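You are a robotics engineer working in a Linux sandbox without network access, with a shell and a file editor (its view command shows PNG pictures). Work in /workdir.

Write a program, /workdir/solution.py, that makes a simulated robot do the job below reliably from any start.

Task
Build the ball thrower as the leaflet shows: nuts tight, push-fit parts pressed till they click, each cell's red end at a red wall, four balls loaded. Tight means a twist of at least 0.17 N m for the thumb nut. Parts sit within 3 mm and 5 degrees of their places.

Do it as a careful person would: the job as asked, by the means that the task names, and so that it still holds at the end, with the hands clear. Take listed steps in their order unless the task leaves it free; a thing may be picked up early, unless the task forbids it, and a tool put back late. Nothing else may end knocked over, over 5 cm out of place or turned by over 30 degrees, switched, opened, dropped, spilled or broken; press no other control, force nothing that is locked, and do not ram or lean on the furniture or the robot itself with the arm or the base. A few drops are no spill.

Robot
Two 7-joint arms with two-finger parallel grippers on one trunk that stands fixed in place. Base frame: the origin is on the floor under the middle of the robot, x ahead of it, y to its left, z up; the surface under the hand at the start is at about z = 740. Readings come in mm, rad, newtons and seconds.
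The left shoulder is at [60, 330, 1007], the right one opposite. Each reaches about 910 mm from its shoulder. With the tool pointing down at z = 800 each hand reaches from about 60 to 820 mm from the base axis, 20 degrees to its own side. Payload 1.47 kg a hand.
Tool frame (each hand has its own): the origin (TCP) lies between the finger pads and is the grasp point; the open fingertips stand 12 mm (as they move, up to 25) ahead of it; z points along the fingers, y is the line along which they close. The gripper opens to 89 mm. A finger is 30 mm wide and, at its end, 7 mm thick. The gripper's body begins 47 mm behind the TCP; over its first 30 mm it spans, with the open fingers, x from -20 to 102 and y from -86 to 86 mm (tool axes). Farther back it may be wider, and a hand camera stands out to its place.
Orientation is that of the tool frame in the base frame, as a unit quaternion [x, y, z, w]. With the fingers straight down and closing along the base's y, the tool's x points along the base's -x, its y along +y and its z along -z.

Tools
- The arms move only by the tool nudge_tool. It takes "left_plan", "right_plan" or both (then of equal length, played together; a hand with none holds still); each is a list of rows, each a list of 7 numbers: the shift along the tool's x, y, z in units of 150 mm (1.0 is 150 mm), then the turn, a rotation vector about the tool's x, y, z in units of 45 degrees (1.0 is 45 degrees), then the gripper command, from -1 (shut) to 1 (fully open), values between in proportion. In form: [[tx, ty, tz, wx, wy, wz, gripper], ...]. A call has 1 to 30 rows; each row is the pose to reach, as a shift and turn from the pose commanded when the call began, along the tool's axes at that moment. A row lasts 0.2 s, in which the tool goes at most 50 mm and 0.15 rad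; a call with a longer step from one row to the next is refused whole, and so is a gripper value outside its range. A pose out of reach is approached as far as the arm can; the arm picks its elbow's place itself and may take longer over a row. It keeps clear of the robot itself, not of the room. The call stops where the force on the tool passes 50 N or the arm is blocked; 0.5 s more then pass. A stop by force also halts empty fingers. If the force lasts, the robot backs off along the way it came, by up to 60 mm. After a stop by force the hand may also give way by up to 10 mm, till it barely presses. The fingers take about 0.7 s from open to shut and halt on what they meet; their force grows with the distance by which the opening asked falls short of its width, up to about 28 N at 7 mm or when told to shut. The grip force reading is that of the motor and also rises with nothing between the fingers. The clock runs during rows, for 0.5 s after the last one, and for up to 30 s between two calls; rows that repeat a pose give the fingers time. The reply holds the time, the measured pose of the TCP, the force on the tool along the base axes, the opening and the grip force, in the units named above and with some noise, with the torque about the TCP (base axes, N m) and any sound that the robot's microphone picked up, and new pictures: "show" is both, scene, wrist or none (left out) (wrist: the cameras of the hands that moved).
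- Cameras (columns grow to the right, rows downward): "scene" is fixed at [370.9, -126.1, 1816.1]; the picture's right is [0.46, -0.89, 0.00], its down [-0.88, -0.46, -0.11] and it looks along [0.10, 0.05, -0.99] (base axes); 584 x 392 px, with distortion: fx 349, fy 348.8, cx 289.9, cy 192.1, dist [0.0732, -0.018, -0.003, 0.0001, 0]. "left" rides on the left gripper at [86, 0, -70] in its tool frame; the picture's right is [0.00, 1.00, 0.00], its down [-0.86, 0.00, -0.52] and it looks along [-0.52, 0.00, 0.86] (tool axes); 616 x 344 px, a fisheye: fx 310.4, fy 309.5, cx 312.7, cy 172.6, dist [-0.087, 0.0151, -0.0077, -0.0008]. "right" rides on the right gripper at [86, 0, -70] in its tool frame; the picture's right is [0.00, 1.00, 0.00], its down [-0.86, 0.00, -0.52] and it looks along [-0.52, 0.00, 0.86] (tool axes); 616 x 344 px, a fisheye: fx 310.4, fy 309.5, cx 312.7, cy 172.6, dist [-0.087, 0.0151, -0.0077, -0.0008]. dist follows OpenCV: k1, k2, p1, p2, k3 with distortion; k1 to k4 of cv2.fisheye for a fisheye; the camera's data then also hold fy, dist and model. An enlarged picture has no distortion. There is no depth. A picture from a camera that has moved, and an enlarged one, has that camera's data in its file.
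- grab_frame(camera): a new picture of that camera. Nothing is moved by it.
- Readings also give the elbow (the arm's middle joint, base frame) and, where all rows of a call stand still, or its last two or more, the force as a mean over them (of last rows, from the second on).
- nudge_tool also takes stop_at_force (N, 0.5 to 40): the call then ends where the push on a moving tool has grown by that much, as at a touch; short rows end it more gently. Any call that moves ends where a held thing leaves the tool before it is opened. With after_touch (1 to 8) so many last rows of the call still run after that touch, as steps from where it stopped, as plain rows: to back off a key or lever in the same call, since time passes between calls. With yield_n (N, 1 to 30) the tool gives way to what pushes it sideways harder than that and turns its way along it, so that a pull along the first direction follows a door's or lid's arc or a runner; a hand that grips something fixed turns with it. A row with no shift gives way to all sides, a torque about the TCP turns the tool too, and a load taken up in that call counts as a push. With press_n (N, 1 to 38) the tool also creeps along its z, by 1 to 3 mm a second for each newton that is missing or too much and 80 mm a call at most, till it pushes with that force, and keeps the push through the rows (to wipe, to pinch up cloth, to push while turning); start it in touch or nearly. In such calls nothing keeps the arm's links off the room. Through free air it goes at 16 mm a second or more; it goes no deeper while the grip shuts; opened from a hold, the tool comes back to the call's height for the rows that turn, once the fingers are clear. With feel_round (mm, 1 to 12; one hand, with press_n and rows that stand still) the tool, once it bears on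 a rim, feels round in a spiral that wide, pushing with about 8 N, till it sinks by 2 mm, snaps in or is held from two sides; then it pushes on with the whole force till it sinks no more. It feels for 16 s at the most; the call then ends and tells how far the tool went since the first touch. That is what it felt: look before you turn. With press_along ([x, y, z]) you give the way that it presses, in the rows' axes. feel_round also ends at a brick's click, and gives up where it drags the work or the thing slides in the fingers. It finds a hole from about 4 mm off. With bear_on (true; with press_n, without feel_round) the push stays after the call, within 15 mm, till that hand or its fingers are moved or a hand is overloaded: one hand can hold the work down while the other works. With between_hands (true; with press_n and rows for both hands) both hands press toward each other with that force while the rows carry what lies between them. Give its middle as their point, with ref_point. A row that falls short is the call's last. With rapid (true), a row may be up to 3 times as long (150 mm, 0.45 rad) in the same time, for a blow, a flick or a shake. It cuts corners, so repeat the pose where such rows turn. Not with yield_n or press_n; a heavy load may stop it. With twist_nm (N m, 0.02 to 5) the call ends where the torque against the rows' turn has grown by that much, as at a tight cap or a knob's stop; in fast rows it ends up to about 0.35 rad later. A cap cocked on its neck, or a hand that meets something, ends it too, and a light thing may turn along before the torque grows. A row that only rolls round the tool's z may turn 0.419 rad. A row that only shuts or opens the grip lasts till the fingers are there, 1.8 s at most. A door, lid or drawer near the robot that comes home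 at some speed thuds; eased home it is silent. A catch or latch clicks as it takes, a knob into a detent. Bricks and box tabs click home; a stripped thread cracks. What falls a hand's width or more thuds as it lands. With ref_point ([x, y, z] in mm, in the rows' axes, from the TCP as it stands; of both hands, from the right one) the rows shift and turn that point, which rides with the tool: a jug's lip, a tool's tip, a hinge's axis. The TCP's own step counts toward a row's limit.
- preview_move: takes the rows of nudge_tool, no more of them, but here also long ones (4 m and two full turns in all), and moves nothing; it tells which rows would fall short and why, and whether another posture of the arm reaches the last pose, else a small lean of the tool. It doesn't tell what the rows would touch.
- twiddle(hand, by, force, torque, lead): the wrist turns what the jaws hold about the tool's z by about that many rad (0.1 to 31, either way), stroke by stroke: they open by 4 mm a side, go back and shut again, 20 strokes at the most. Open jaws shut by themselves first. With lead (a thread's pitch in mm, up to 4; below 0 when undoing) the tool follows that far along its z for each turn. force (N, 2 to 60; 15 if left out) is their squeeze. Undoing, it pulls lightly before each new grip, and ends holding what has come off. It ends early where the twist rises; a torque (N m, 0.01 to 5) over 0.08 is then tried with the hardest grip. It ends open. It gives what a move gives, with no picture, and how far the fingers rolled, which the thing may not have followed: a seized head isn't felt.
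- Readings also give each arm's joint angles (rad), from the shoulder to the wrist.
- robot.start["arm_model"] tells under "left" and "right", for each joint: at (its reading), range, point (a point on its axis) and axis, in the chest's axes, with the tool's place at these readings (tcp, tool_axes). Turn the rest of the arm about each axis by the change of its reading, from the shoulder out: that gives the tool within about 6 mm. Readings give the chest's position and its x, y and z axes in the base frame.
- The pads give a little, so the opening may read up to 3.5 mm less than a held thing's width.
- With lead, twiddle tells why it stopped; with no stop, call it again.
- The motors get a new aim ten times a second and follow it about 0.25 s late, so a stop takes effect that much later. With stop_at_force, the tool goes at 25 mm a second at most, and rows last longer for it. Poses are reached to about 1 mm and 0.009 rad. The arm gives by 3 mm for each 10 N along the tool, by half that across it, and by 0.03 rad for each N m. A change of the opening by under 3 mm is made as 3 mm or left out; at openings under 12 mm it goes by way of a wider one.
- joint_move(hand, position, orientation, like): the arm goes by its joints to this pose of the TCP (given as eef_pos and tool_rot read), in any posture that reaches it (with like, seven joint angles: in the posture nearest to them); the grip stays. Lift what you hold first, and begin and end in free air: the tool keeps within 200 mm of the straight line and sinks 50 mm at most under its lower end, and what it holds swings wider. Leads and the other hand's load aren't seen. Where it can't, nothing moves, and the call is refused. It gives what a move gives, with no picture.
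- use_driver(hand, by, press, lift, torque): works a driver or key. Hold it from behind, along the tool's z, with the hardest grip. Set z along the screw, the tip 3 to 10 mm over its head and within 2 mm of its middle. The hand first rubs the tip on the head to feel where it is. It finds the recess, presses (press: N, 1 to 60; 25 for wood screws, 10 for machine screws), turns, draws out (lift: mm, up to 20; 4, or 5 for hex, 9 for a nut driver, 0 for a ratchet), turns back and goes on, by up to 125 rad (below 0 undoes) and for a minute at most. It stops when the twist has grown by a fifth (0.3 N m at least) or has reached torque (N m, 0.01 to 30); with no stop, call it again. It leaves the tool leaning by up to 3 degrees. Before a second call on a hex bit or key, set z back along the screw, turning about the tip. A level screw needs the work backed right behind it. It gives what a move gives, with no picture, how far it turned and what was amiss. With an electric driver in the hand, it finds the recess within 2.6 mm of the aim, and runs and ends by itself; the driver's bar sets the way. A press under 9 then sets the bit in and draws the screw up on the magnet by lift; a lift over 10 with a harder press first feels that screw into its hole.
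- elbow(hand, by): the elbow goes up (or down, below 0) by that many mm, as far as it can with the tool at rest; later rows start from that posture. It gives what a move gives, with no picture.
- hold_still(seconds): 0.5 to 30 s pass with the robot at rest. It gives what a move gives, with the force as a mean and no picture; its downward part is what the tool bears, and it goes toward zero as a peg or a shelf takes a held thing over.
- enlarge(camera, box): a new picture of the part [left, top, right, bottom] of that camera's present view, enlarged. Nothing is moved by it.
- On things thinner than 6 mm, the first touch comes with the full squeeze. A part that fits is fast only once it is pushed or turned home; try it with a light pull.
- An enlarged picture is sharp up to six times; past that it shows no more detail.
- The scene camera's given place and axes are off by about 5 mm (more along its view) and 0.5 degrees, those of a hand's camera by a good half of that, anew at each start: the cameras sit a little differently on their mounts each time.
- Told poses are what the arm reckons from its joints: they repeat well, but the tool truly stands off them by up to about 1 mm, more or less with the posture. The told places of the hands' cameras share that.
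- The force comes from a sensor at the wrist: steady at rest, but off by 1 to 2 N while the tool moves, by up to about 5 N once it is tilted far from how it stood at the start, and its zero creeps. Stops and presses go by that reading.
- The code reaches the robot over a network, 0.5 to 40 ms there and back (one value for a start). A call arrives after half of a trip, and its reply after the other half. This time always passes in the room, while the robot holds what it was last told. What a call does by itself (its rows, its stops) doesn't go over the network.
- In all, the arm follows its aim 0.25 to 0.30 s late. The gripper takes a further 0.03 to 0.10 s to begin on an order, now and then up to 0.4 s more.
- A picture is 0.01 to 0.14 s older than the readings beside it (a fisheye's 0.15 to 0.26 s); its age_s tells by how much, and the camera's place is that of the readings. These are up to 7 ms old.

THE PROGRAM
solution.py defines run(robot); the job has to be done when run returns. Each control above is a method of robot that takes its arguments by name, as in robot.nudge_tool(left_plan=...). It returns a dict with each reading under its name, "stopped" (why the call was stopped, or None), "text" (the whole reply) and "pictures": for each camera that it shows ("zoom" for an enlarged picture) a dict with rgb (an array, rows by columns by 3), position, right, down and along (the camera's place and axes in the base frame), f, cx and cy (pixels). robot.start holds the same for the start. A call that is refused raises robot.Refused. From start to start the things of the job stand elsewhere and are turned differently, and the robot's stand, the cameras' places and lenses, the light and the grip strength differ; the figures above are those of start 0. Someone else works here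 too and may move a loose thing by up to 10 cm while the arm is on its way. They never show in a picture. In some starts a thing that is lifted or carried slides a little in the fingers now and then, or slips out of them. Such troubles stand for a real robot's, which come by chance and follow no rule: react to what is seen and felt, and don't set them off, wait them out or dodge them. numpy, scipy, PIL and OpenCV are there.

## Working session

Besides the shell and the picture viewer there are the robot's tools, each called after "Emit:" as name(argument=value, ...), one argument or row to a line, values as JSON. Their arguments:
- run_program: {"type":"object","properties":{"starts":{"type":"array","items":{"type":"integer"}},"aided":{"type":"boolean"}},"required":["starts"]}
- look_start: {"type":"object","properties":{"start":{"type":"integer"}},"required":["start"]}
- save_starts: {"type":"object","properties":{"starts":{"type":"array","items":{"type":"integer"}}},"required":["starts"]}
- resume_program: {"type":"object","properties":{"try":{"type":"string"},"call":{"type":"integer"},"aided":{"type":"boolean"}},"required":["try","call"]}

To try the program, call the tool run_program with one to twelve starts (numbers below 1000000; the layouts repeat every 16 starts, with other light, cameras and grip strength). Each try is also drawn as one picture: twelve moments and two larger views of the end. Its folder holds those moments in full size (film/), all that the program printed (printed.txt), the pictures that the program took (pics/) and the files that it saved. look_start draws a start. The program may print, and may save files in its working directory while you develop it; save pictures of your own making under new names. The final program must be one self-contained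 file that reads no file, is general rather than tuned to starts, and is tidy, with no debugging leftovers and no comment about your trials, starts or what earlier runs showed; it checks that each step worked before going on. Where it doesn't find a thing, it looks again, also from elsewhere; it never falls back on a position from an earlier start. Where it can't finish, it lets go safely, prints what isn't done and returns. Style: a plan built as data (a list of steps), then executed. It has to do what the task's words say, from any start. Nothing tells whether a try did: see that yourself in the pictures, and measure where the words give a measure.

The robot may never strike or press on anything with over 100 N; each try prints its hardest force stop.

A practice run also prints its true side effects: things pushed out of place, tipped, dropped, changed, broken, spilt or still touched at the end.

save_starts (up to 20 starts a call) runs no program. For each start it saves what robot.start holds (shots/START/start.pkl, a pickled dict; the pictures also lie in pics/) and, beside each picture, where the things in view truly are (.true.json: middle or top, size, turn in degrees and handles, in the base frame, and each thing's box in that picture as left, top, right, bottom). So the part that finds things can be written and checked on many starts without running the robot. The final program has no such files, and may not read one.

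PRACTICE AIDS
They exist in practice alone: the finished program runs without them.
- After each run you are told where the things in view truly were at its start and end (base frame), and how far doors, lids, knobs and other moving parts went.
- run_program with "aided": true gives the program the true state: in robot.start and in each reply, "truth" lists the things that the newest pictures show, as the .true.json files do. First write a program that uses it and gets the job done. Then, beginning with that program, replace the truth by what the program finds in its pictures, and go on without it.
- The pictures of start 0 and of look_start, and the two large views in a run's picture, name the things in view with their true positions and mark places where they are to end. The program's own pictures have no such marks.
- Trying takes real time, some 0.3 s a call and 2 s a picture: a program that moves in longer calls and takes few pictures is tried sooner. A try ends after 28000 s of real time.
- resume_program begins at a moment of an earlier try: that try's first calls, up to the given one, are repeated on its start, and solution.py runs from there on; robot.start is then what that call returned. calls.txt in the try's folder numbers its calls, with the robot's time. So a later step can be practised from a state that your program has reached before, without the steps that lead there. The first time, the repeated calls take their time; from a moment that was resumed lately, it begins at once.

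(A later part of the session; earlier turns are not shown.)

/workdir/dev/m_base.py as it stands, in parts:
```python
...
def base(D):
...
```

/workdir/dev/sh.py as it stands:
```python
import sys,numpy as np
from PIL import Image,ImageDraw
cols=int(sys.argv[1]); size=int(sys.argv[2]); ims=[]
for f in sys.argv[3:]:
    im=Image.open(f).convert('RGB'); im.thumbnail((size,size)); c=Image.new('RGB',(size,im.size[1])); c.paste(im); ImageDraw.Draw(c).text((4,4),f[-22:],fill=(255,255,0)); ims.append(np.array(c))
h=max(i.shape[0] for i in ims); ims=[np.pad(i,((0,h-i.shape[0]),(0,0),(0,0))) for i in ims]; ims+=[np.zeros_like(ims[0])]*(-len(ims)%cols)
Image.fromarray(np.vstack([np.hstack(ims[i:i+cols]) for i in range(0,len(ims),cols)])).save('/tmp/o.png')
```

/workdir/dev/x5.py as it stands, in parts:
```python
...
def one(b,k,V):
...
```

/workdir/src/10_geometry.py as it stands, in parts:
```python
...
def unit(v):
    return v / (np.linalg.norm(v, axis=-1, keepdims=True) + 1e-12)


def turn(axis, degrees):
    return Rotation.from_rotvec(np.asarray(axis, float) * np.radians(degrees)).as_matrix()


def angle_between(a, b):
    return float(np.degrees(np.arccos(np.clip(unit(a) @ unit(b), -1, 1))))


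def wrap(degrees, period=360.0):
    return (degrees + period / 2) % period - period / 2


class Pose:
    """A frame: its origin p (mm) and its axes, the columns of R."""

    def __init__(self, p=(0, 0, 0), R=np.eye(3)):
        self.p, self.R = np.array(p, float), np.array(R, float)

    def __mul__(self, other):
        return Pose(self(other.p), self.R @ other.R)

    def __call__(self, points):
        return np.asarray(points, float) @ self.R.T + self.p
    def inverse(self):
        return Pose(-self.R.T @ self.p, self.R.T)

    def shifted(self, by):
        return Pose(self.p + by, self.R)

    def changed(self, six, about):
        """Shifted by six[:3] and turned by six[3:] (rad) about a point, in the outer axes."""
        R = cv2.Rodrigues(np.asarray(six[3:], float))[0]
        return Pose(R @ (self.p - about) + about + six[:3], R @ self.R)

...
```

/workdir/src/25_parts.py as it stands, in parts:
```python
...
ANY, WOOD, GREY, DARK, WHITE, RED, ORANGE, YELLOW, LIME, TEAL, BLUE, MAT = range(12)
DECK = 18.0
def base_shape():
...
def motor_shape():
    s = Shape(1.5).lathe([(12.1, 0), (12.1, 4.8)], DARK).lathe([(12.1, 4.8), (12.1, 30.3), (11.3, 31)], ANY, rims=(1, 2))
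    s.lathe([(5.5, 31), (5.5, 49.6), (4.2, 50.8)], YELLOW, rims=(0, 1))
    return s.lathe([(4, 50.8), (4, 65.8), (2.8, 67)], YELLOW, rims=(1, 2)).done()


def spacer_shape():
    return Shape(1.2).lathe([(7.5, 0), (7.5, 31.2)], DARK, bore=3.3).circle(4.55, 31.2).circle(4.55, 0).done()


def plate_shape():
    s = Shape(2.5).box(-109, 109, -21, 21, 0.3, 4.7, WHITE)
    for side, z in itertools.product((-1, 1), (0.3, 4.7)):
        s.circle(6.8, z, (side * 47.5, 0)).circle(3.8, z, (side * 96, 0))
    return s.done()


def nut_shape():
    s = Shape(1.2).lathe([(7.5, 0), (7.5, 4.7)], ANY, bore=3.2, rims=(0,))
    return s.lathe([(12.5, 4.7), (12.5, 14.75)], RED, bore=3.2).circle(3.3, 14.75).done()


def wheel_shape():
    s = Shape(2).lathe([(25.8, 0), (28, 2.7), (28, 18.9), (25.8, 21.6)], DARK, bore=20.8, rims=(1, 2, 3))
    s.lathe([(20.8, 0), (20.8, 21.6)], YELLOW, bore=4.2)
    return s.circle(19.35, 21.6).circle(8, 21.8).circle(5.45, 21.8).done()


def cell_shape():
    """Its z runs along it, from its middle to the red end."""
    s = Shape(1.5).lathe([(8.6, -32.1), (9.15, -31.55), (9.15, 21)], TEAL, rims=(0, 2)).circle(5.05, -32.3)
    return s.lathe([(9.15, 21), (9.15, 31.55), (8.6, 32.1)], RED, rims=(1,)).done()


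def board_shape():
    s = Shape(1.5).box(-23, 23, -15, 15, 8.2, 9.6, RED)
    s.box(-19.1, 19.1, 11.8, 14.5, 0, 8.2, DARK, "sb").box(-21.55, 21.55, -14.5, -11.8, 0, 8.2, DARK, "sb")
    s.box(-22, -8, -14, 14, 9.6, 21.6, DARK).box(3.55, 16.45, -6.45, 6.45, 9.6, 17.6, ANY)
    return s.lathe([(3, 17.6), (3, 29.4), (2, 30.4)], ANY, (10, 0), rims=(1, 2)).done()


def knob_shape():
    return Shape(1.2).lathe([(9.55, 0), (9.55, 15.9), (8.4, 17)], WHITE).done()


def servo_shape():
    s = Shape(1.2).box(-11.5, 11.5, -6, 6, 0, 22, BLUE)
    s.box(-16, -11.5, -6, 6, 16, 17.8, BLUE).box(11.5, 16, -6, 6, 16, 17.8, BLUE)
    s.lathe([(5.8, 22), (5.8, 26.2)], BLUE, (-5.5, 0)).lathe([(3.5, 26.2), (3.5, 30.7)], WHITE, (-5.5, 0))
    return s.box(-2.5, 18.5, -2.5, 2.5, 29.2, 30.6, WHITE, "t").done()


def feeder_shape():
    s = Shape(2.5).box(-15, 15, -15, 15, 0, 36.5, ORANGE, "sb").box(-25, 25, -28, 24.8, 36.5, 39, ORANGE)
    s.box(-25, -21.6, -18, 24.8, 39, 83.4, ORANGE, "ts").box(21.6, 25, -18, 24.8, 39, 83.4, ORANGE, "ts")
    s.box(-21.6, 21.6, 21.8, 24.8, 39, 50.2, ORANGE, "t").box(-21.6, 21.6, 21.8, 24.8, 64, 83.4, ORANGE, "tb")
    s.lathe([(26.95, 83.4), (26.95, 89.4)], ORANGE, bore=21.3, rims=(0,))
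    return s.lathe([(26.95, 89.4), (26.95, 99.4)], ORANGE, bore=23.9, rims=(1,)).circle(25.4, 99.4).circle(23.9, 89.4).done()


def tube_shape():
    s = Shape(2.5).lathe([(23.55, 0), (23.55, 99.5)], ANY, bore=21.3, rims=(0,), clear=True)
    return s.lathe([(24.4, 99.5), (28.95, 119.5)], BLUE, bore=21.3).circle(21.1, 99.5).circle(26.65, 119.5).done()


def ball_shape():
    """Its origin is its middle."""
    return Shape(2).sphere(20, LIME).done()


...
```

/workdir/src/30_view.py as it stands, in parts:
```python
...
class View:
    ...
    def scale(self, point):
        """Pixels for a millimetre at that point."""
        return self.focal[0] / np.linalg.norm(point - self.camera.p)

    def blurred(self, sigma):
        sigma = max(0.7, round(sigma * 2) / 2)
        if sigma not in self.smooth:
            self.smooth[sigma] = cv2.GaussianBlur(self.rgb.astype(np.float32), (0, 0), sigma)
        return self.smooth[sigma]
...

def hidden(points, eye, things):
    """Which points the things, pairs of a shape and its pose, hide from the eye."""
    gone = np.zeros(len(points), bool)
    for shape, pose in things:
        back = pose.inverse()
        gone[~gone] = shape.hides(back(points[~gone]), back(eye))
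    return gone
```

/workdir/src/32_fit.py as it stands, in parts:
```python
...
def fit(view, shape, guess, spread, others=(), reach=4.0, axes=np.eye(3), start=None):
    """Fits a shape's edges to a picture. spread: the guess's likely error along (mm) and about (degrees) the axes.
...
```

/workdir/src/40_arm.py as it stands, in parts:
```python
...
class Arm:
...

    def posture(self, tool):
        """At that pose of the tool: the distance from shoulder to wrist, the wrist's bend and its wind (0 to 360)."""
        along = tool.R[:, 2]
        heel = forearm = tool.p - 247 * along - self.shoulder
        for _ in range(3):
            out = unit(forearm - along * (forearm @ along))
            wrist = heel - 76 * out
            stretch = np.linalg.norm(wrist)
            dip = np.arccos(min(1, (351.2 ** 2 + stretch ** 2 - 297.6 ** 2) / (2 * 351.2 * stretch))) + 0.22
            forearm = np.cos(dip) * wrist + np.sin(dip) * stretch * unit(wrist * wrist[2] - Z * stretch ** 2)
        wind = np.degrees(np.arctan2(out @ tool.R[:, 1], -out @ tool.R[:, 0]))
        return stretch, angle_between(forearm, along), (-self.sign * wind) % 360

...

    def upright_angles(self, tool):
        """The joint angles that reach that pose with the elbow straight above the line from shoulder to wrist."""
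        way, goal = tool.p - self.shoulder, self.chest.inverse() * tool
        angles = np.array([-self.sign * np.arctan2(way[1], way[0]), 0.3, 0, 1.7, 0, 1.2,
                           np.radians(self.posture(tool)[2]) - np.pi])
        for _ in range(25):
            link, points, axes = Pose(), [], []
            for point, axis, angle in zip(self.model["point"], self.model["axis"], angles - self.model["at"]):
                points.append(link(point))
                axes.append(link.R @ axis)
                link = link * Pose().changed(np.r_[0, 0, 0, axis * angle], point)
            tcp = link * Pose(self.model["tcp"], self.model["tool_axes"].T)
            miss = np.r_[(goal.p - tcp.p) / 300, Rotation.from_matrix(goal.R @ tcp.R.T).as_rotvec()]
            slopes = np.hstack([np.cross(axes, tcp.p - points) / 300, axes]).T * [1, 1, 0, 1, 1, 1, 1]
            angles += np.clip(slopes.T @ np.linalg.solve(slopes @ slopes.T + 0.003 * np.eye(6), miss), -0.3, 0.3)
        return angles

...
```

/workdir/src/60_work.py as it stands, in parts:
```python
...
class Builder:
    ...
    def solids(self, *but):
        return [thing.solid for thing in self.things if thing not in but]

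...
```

View /tmp/o.png

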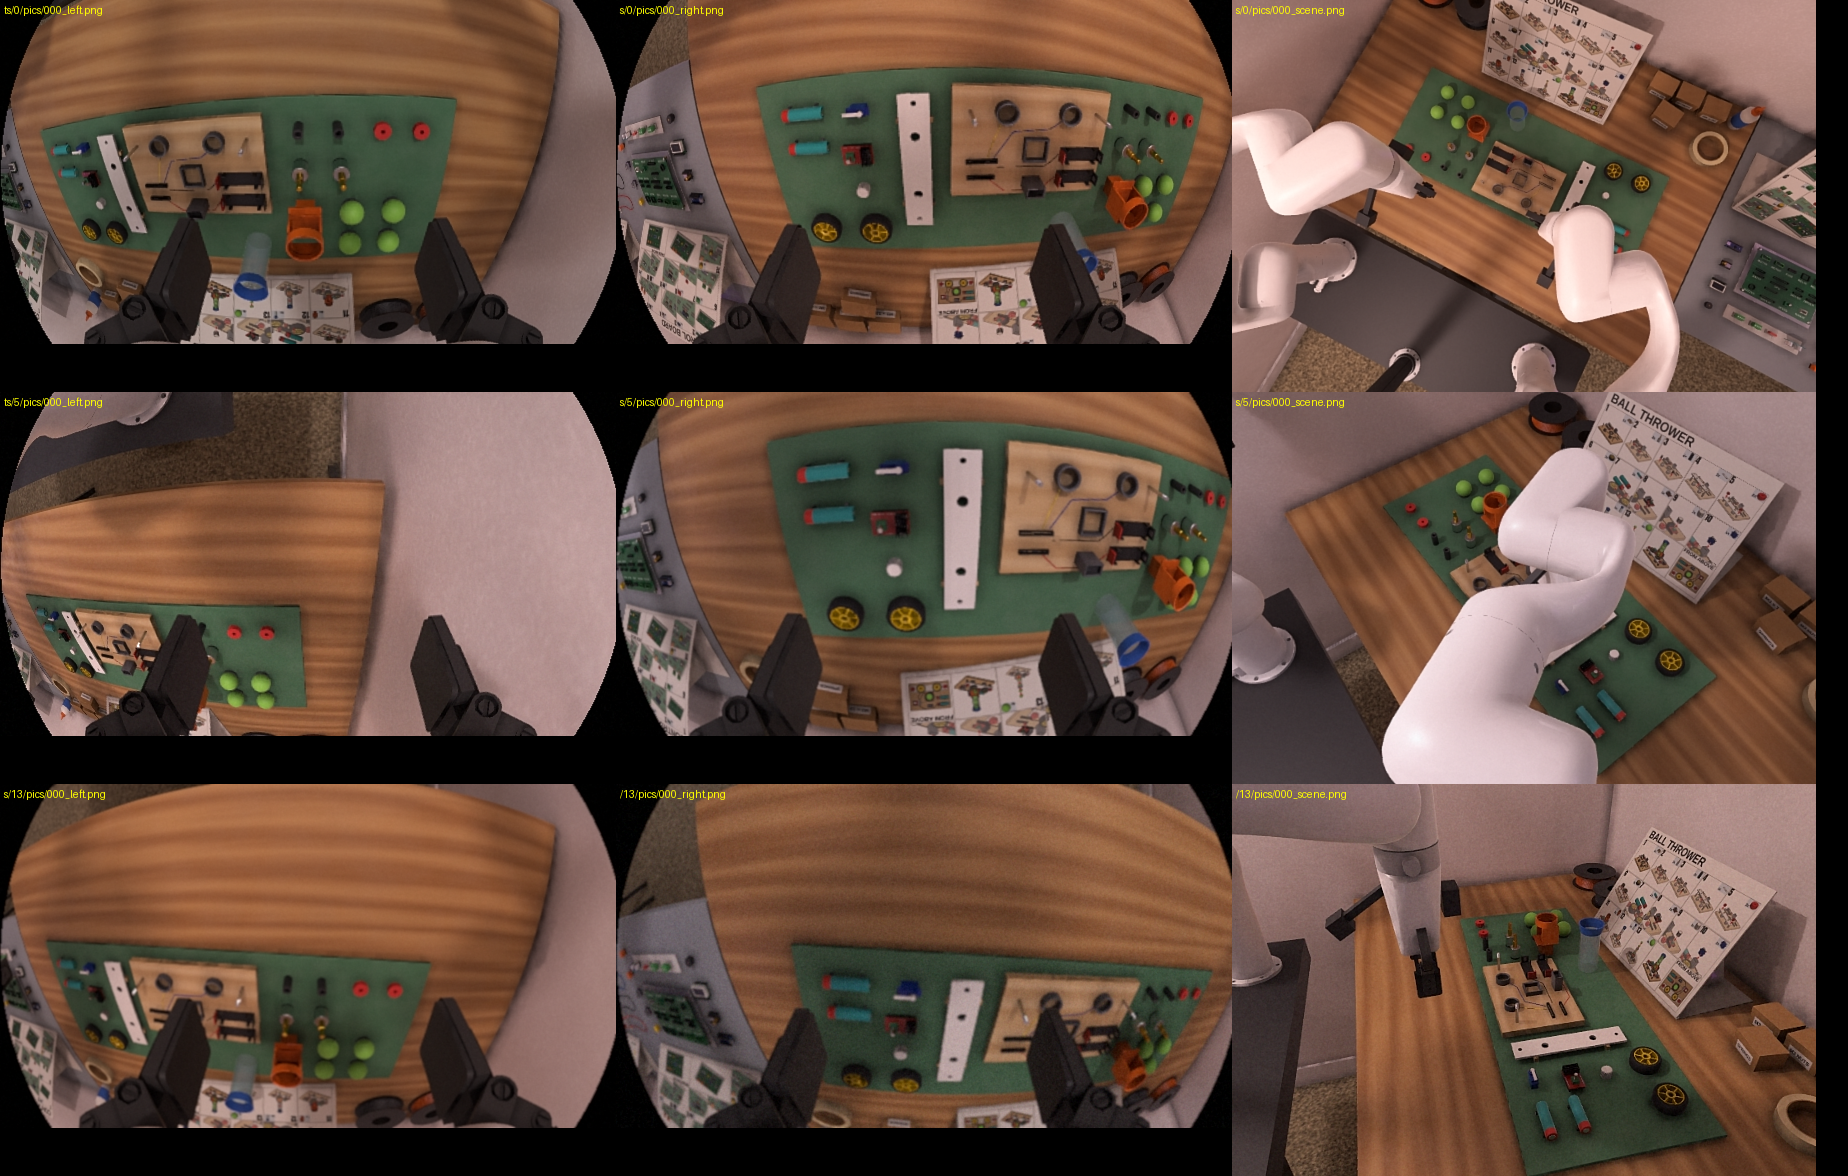

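```bash
cd /workdir && cp -r src dev/src_old && python3 - <<'E'
import re
def sub(f,a,b,n=1):
    s=open(f).read(); assert a in s,(f,a); open(f,'w').write(s.replace(a,b,n))
sub('src/10_geometry.py','''    return float(np.degrees(np.arccos(np.clip(unit(a) @ unit(b), -1, 1))))''','''    return np.degrees(np.arccos(np.clip(dot(unit(a), unit(b)), -1, 1)))''')
sub('src/10_geometry.py','''def turn(axis''','''def dot(a, b):
    return (a * b).sum(-1)


def turn(axis''')
sub('src/10_geometry.py','''    """A frame: its origin p (mm) and its axes, the columns of R."""
''','''    """A frame, or an array of frames: its origin p (mm) and its axes, the columns of R."""
''')
sub('src/10_geometry.py','''    def __mul__(self, other):
        return Pose(self(other.p), self.R @ other.R)
''','''    @staticmethod
    def stack(poses):
        return Pose([pose.p for pose in poses], [pose.R for pose in poses])

    def __getitem__(self, index):
        return Pose(self.p[index], self.R[index])

    def __mul__(self, other):
        return Pose((self.R @ other.p[..., None])[..., 0] + self.p, self.R @ other.R)
''')
sub('src/10_geometry.py','''    def changed(self''','''    def raised(self, by):
        return self.shifted(by * Z)

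    def changed(self''')
open('src/20_shape.py','a').write('''class Assembly:
    """Shapes that are fixed to each other, as far as fitting them to a picture goes."""

    def __init__(self, members):
        self.members, self.middle = members, members[0][0].middle

    def hides(self, points, eye):
        return hidden(points, eye, self.members)

    def outline(self, eye):
        found = []
        for shape, pose in self.members:
            points, tangents, real = shape.outline(pose.inverse()(eye))
            found.append((pose(points), tangents @ pose.R.T, real))
        return [np.concatenate(each) for each in zip(*found)]


def hidden(points, eye, solids):
    """Which points the solids, pairs of a shape and its pose, hide from the eye."""
    gone = np.zeros(len(points), bool)
    for shape, pose in solids:
        back = pose.inverse()
        gone[~gone] = shape.hides(back(points[~gone]), back(eye))
    return gone


def clearance(points, solids, enough=8.0):
    """The least distance from the points to the solids."""
    least = enough
    for shape, pose in solids:
        local = pose.inverse()(points)
        near = local[((local > shape.low - least) & (local < shape.high + least)).all(1)]
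        if len(near):
            least = min(least, shape.distance(near).min())
    return least


''')
s=open('src/30_view.py').read(); s=s[:s.index('def hidden(')]; open('src/30_view.py','w').write(s)
sub('src/20_shape.py','''        return self

    def distance''','''        return self

    def corners(self, margin=0.0):
        return np.array(list(itertools.product(*zip(self.low - margin, self.high + margin))))

    def distance''')
sub('src/40_arm.py',s_old:=open('src/40_arm.py').read().split('    def posture(self, tool):')[1].split('    def upright_angles')[0],'''
        """At poses of the tool: the distance from shoulder to wrist, the wrist's bend and its wind (0 to 360)."""
        along = tool.R[..., 2]
        heel = forearm = tool.p - 247 * along - self.shoulder
        for _ in range(3):
            out = unit(forearm - along * dot(forearm, along)[..., None])
            wrist = heel - 76 * out
            stretch = np.linalg.norm(wrist, axis=-1, keepdims=True)
            dip = np.arccos(np.minimum(1, (351.2 ** 2 + stretch ** 2 - 297.6 ** 2) / (2 * 351.2 * stretch))) + 0.22
            forearm = np.cos(dip) * wrist + np.sin(dip) * stretch * unit(wrist * wrist[..., 2:] - Z * stretch ** 2)
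        wind = np.degrees(np.arctan2(dot(out, tool.R[..., 1]), -dot(out, tool.R[..., 0])))
        return stretch[..., 0], angle_between(forearm, along), (-self.sign * wind) % 360

    def strain(self, tool):
        """How awkward these poses are for the arm; infinite where they are out of reach."""
        stretch, bend, wind = self.posture(tool)
        possible = (230 < stretch) & (stretch < 636) & (14 < bend) & (bend < 165) & (8 < wind) & (wind < 345)
        near_limits = np.maximum([(stretch - 620) / 10, (25 - bend) / 10, (35 - wind) / 8], 0).sum(0)
        return np.where(possible, stretch / 300 + abs(wind - 70) / 150 + near_limits, np.inf)

''')
E
cat > src/27_kinds.py <<'E'
@dataclass(frozen=True)
class Grip:
    """The pads close on the point, width apart, along the part's y turned by spin; their tips pass it by one of depths."""
    width: float
    point: tuple
    depths: tuple
    spin: float = 0


@dataclass(eq=False)
class Kind:
    """A kind of part. Its first grip is the one to fit it with; the others serve to stand it up."""
    name: str
    shape: Shape
    colour: int
    grips: tuple = ()
    period: float = 0          # the turn about its z after which it looks the same; 0 if it is round
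    reversible: bool = False   # whether it looks the same upside down

    @property
    def upright(self):
        """How it is turned in the thrower, against the base."""
        return turn(Y, 90) if self is CELL else np.eye(3)

    def likenesses(self, pose):
        """The poses in which it looks as it does at this one."""
        poses = [pose * Pose(R=turn(Z, spin)) for spin in np.arange(0, 360, self.period or 15)]
        return poses + [each * self.reversal for each in poses if self.reversible]

    @property
    def reversal(self):
        return Pose(2 * self.shape.middle * Z, turn(X, 180))

    def nearest(self, pose, other):
        """Of the poses in which it looks as it does at pose, the one nearest to the other."""
        if self.reversible and pose.R[:, 2] @ other.R[:, 2] < 0:
            pose = pose * self.reversal
        R = pose.R.T @ other.R
        spin = np.degrees(np.arctan2(R[1, 0] - R[0, 1], R[0, 0] + R[1, 1]))
        return pose * Pose(R=R if self is BALL else turn(Z, spin - wrap(spin, self.period) if self.period else spin))


BASE = Kind("base", base_shape(), WOOD, period=360)
PLATE = Kind("clamp plate", plate_shape(), WHITE, (Grip(42, (0, 0, 2.5), (7, 4, 1.5)),), 180, True)
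FEEDER = Kind("feeder", feeder_shape(), ORANGE, (Grip(54, (0, 0, 91), (10, 6)), Grip(54, (0, 0, 91), (10, 6), 90),
                                                 Grip(30, (0, 0, 22), (10, 6)), Grip(30, (0, 0, 22), (10, 6), 90)), 360)
TUBE = Kind("tube", tube_shape(), BLUE, (Grip(58, (0, 0, 117.5), (14, 10)), Grip(47, (0, 0, 75), (10, 6)),
                                         Grip(47, (0, 0, 25), (10, 6))))
WHEEL = Kind("flywheel", wheel_shape(), YELLOW, (Grip(56, (0, 0, 10.8), (7.5, 4, 1)),), reversible=True)
BALL = Kind("ball", ball_shape(), LIME, (Grip(40, (0, 0, 0), (8, 5)),))
CELL = Kind("cell", cell_shape(), TEAL, (Grip(18.3, (0, 0, 0), (6, 3, 1)),))
BOARD = Kind("control board", board_shape(), RED, (Grip(30, (0, 0, 9), (2,)), Grip(46, (0, 0, 9), (6, 3), 90)), 360)
MOTOR = Kind("motor", motor_shape(), YELLOW, (Grip(24, (0, 0, 22), (8, 5, 2)),))
SERVO = Kind("servo", servo_shape(), BLUE, (Grip(12, (-2, 0, 21), (3.5, 1)), Grip(12, (0, 0, 13), (5, 2)),
                                            Grip(32, (0, 0, 17), (5, 2), 90)), 360)
NUT = Kind("thumb nut", nut_shape(), RED, (Grip(25, (0, 0, 9.7), (6, 3, 1)),))
KNOB = Kind("knob", knob_shape(), WHITE, (Grip(19.1, (0, 0, 11), (6, 3)), Grip(19.1, (0, 0, 8), (3, 1))))
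SPACER = Kind("spacer", spacer_shape(), DARK, (Grip(15, (0, 0, 22), (10, 5, 2)),), reversible=True)
KINDS = (BASE, PLATE, FEEDER, TUBE, WHEEL, BALL, CELL, BOARD, MOTOR, SERVO, NUT, KNOB, SPACER)  # the largest first


# ---------------------------------------------------------------- the leaflet

@dataclass(eq=False)
class Step:
    """One part to fit. Coming down, it meets its seat entry mm above place, and has found its way in below inside."""
    name: str
    kind: Kind
    place: tuple
    finish: str
    entry: float = 0
    inside: float = 0

    @property
    def seat(self):
        return Pose(self.place, self.kind.upright)


PLAN = [
    Step("left motor", MOTOR, (-47.5, -50, DECK), "rest", 12, 3),
    Step("right motor", MOTOR, (47.5, -50, DECK), "rest", 12, 3),
    Step("left spacer", SPACER, (-96, -50, DECK), "rest", 47, 3),
    Step("right spacer", SPACER, (96, -50, DECK), "rest", 47, 3),
    Step("clamp plate", PLATE, (0, -50, 49), "rest", 36, 2.5),
    Step("left thumb nut", NUT, (-96, -50, 54), "screw", 11, 8.3),
    Step("right thumb nut", NUT, (96, -50, 54), "screw", 11, 8.3),
    Step("left flywheel", WHEEL, (-47.5, -50, 67), "click", 17, 8),
    Step("right flywheel", WHEEL, (47.5, -50, 67), "click", 17, 8),
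    Step("front cell", CELL, (-78, 16, 29), "click", 17, 3),
    Step("back cell", CELL, (-78, 56, 29), "click", 17, 3),
    Step("control board", BOARD, (78, 38, DECK), "click", 6, 3.5),
    Step("knob", KNOB, (88, 38, 36.5), "click", 12, 6),
    Step("servo", SERVO, (0, 61.5, 43), "click", 9, 5),
    Step("feeder", FEEDER, (0, 6, DECK), "click", 9, 5),
    Step("tube", TUBE, (0, 6, 107.4), "click", 10, 6),
    Step("first ball", BALL, (0, 6, 77), "drop", 162),
    Step("second ball", BALL, (0, 6, 117), "drop", 122),
    Step("third ball", BALL, (0, 6, 157), "drop", 82),
    Step("fourth ball", BALL, (0, 6, 197), "drop", 42),
]


E
python3 dev/sh.py 4 400 runs/019_start48/s0{7,8}{b,d}.png runs/017_start16/s1{6,7,8,9}d.png 2>&1 | tail -1; ls runs/017_start16 runs/016_start16 | grep png | tr '\n' ' '
```

```text
FileNotFoundError: [Errno 2] No such file or directory: 'runs/017_start16/s16d.png'
film.png film.png s07a.png s07b.png s07c.png s07d.png s08a.png s08b.png s08c.png s08d.png s09a.png s09b.png s09c.png s09d.png s10a.png s10b.png s10c.png s10d.png s11a.png s11b.png s11c.png s11d.png s12a.png s12b.png s12c.png s12d.png s13a.png s13b.png s13c.png s13d.png s14a.png s14b.png s14c.png s14d.png s15a.png 
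```

View /tmp/o.png

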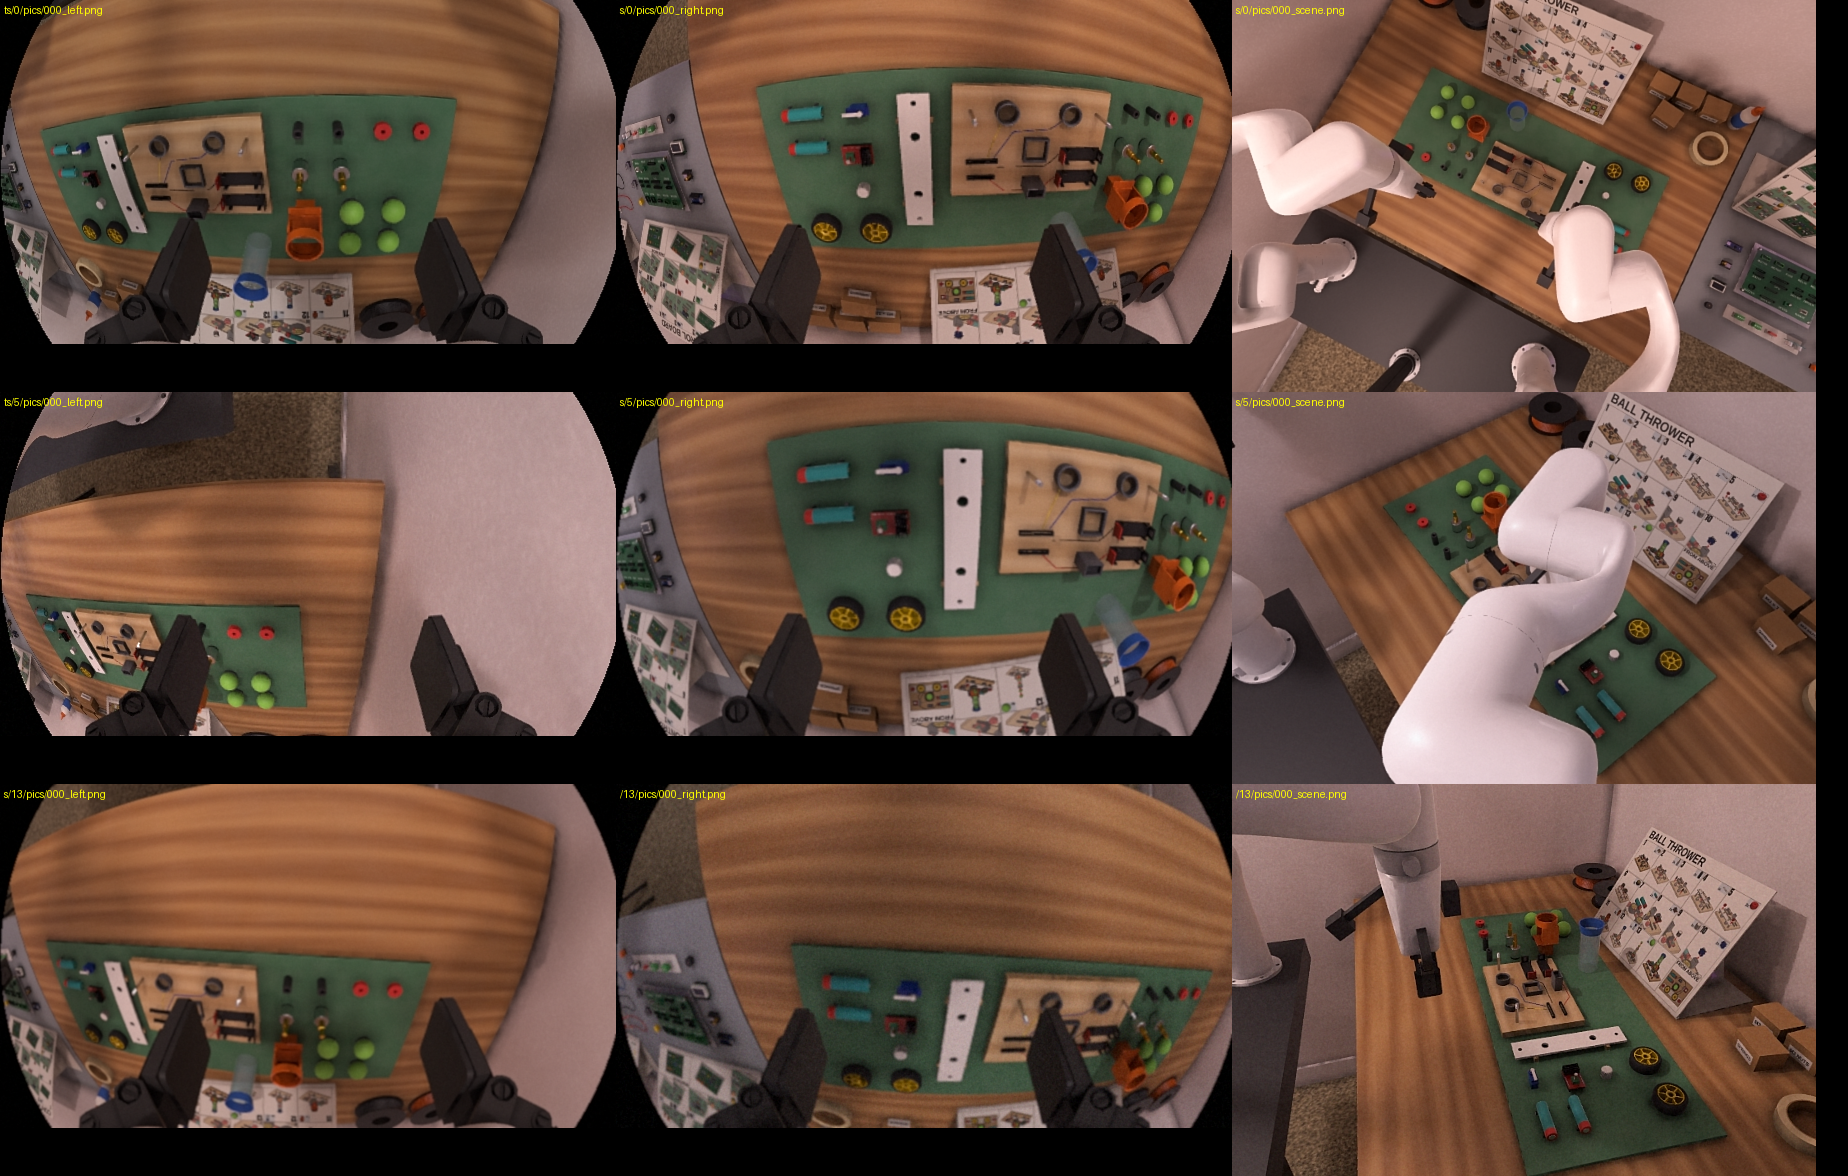

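```bash
cd /workdir && python3 dev/sh.py 3 520 runs/019_start48/s0{7,8}{b,d}.png runs/019_start48/s06{b,d}.png runs/019_start48/s0{3,4,2}a.png
```

```text
(no output)
```

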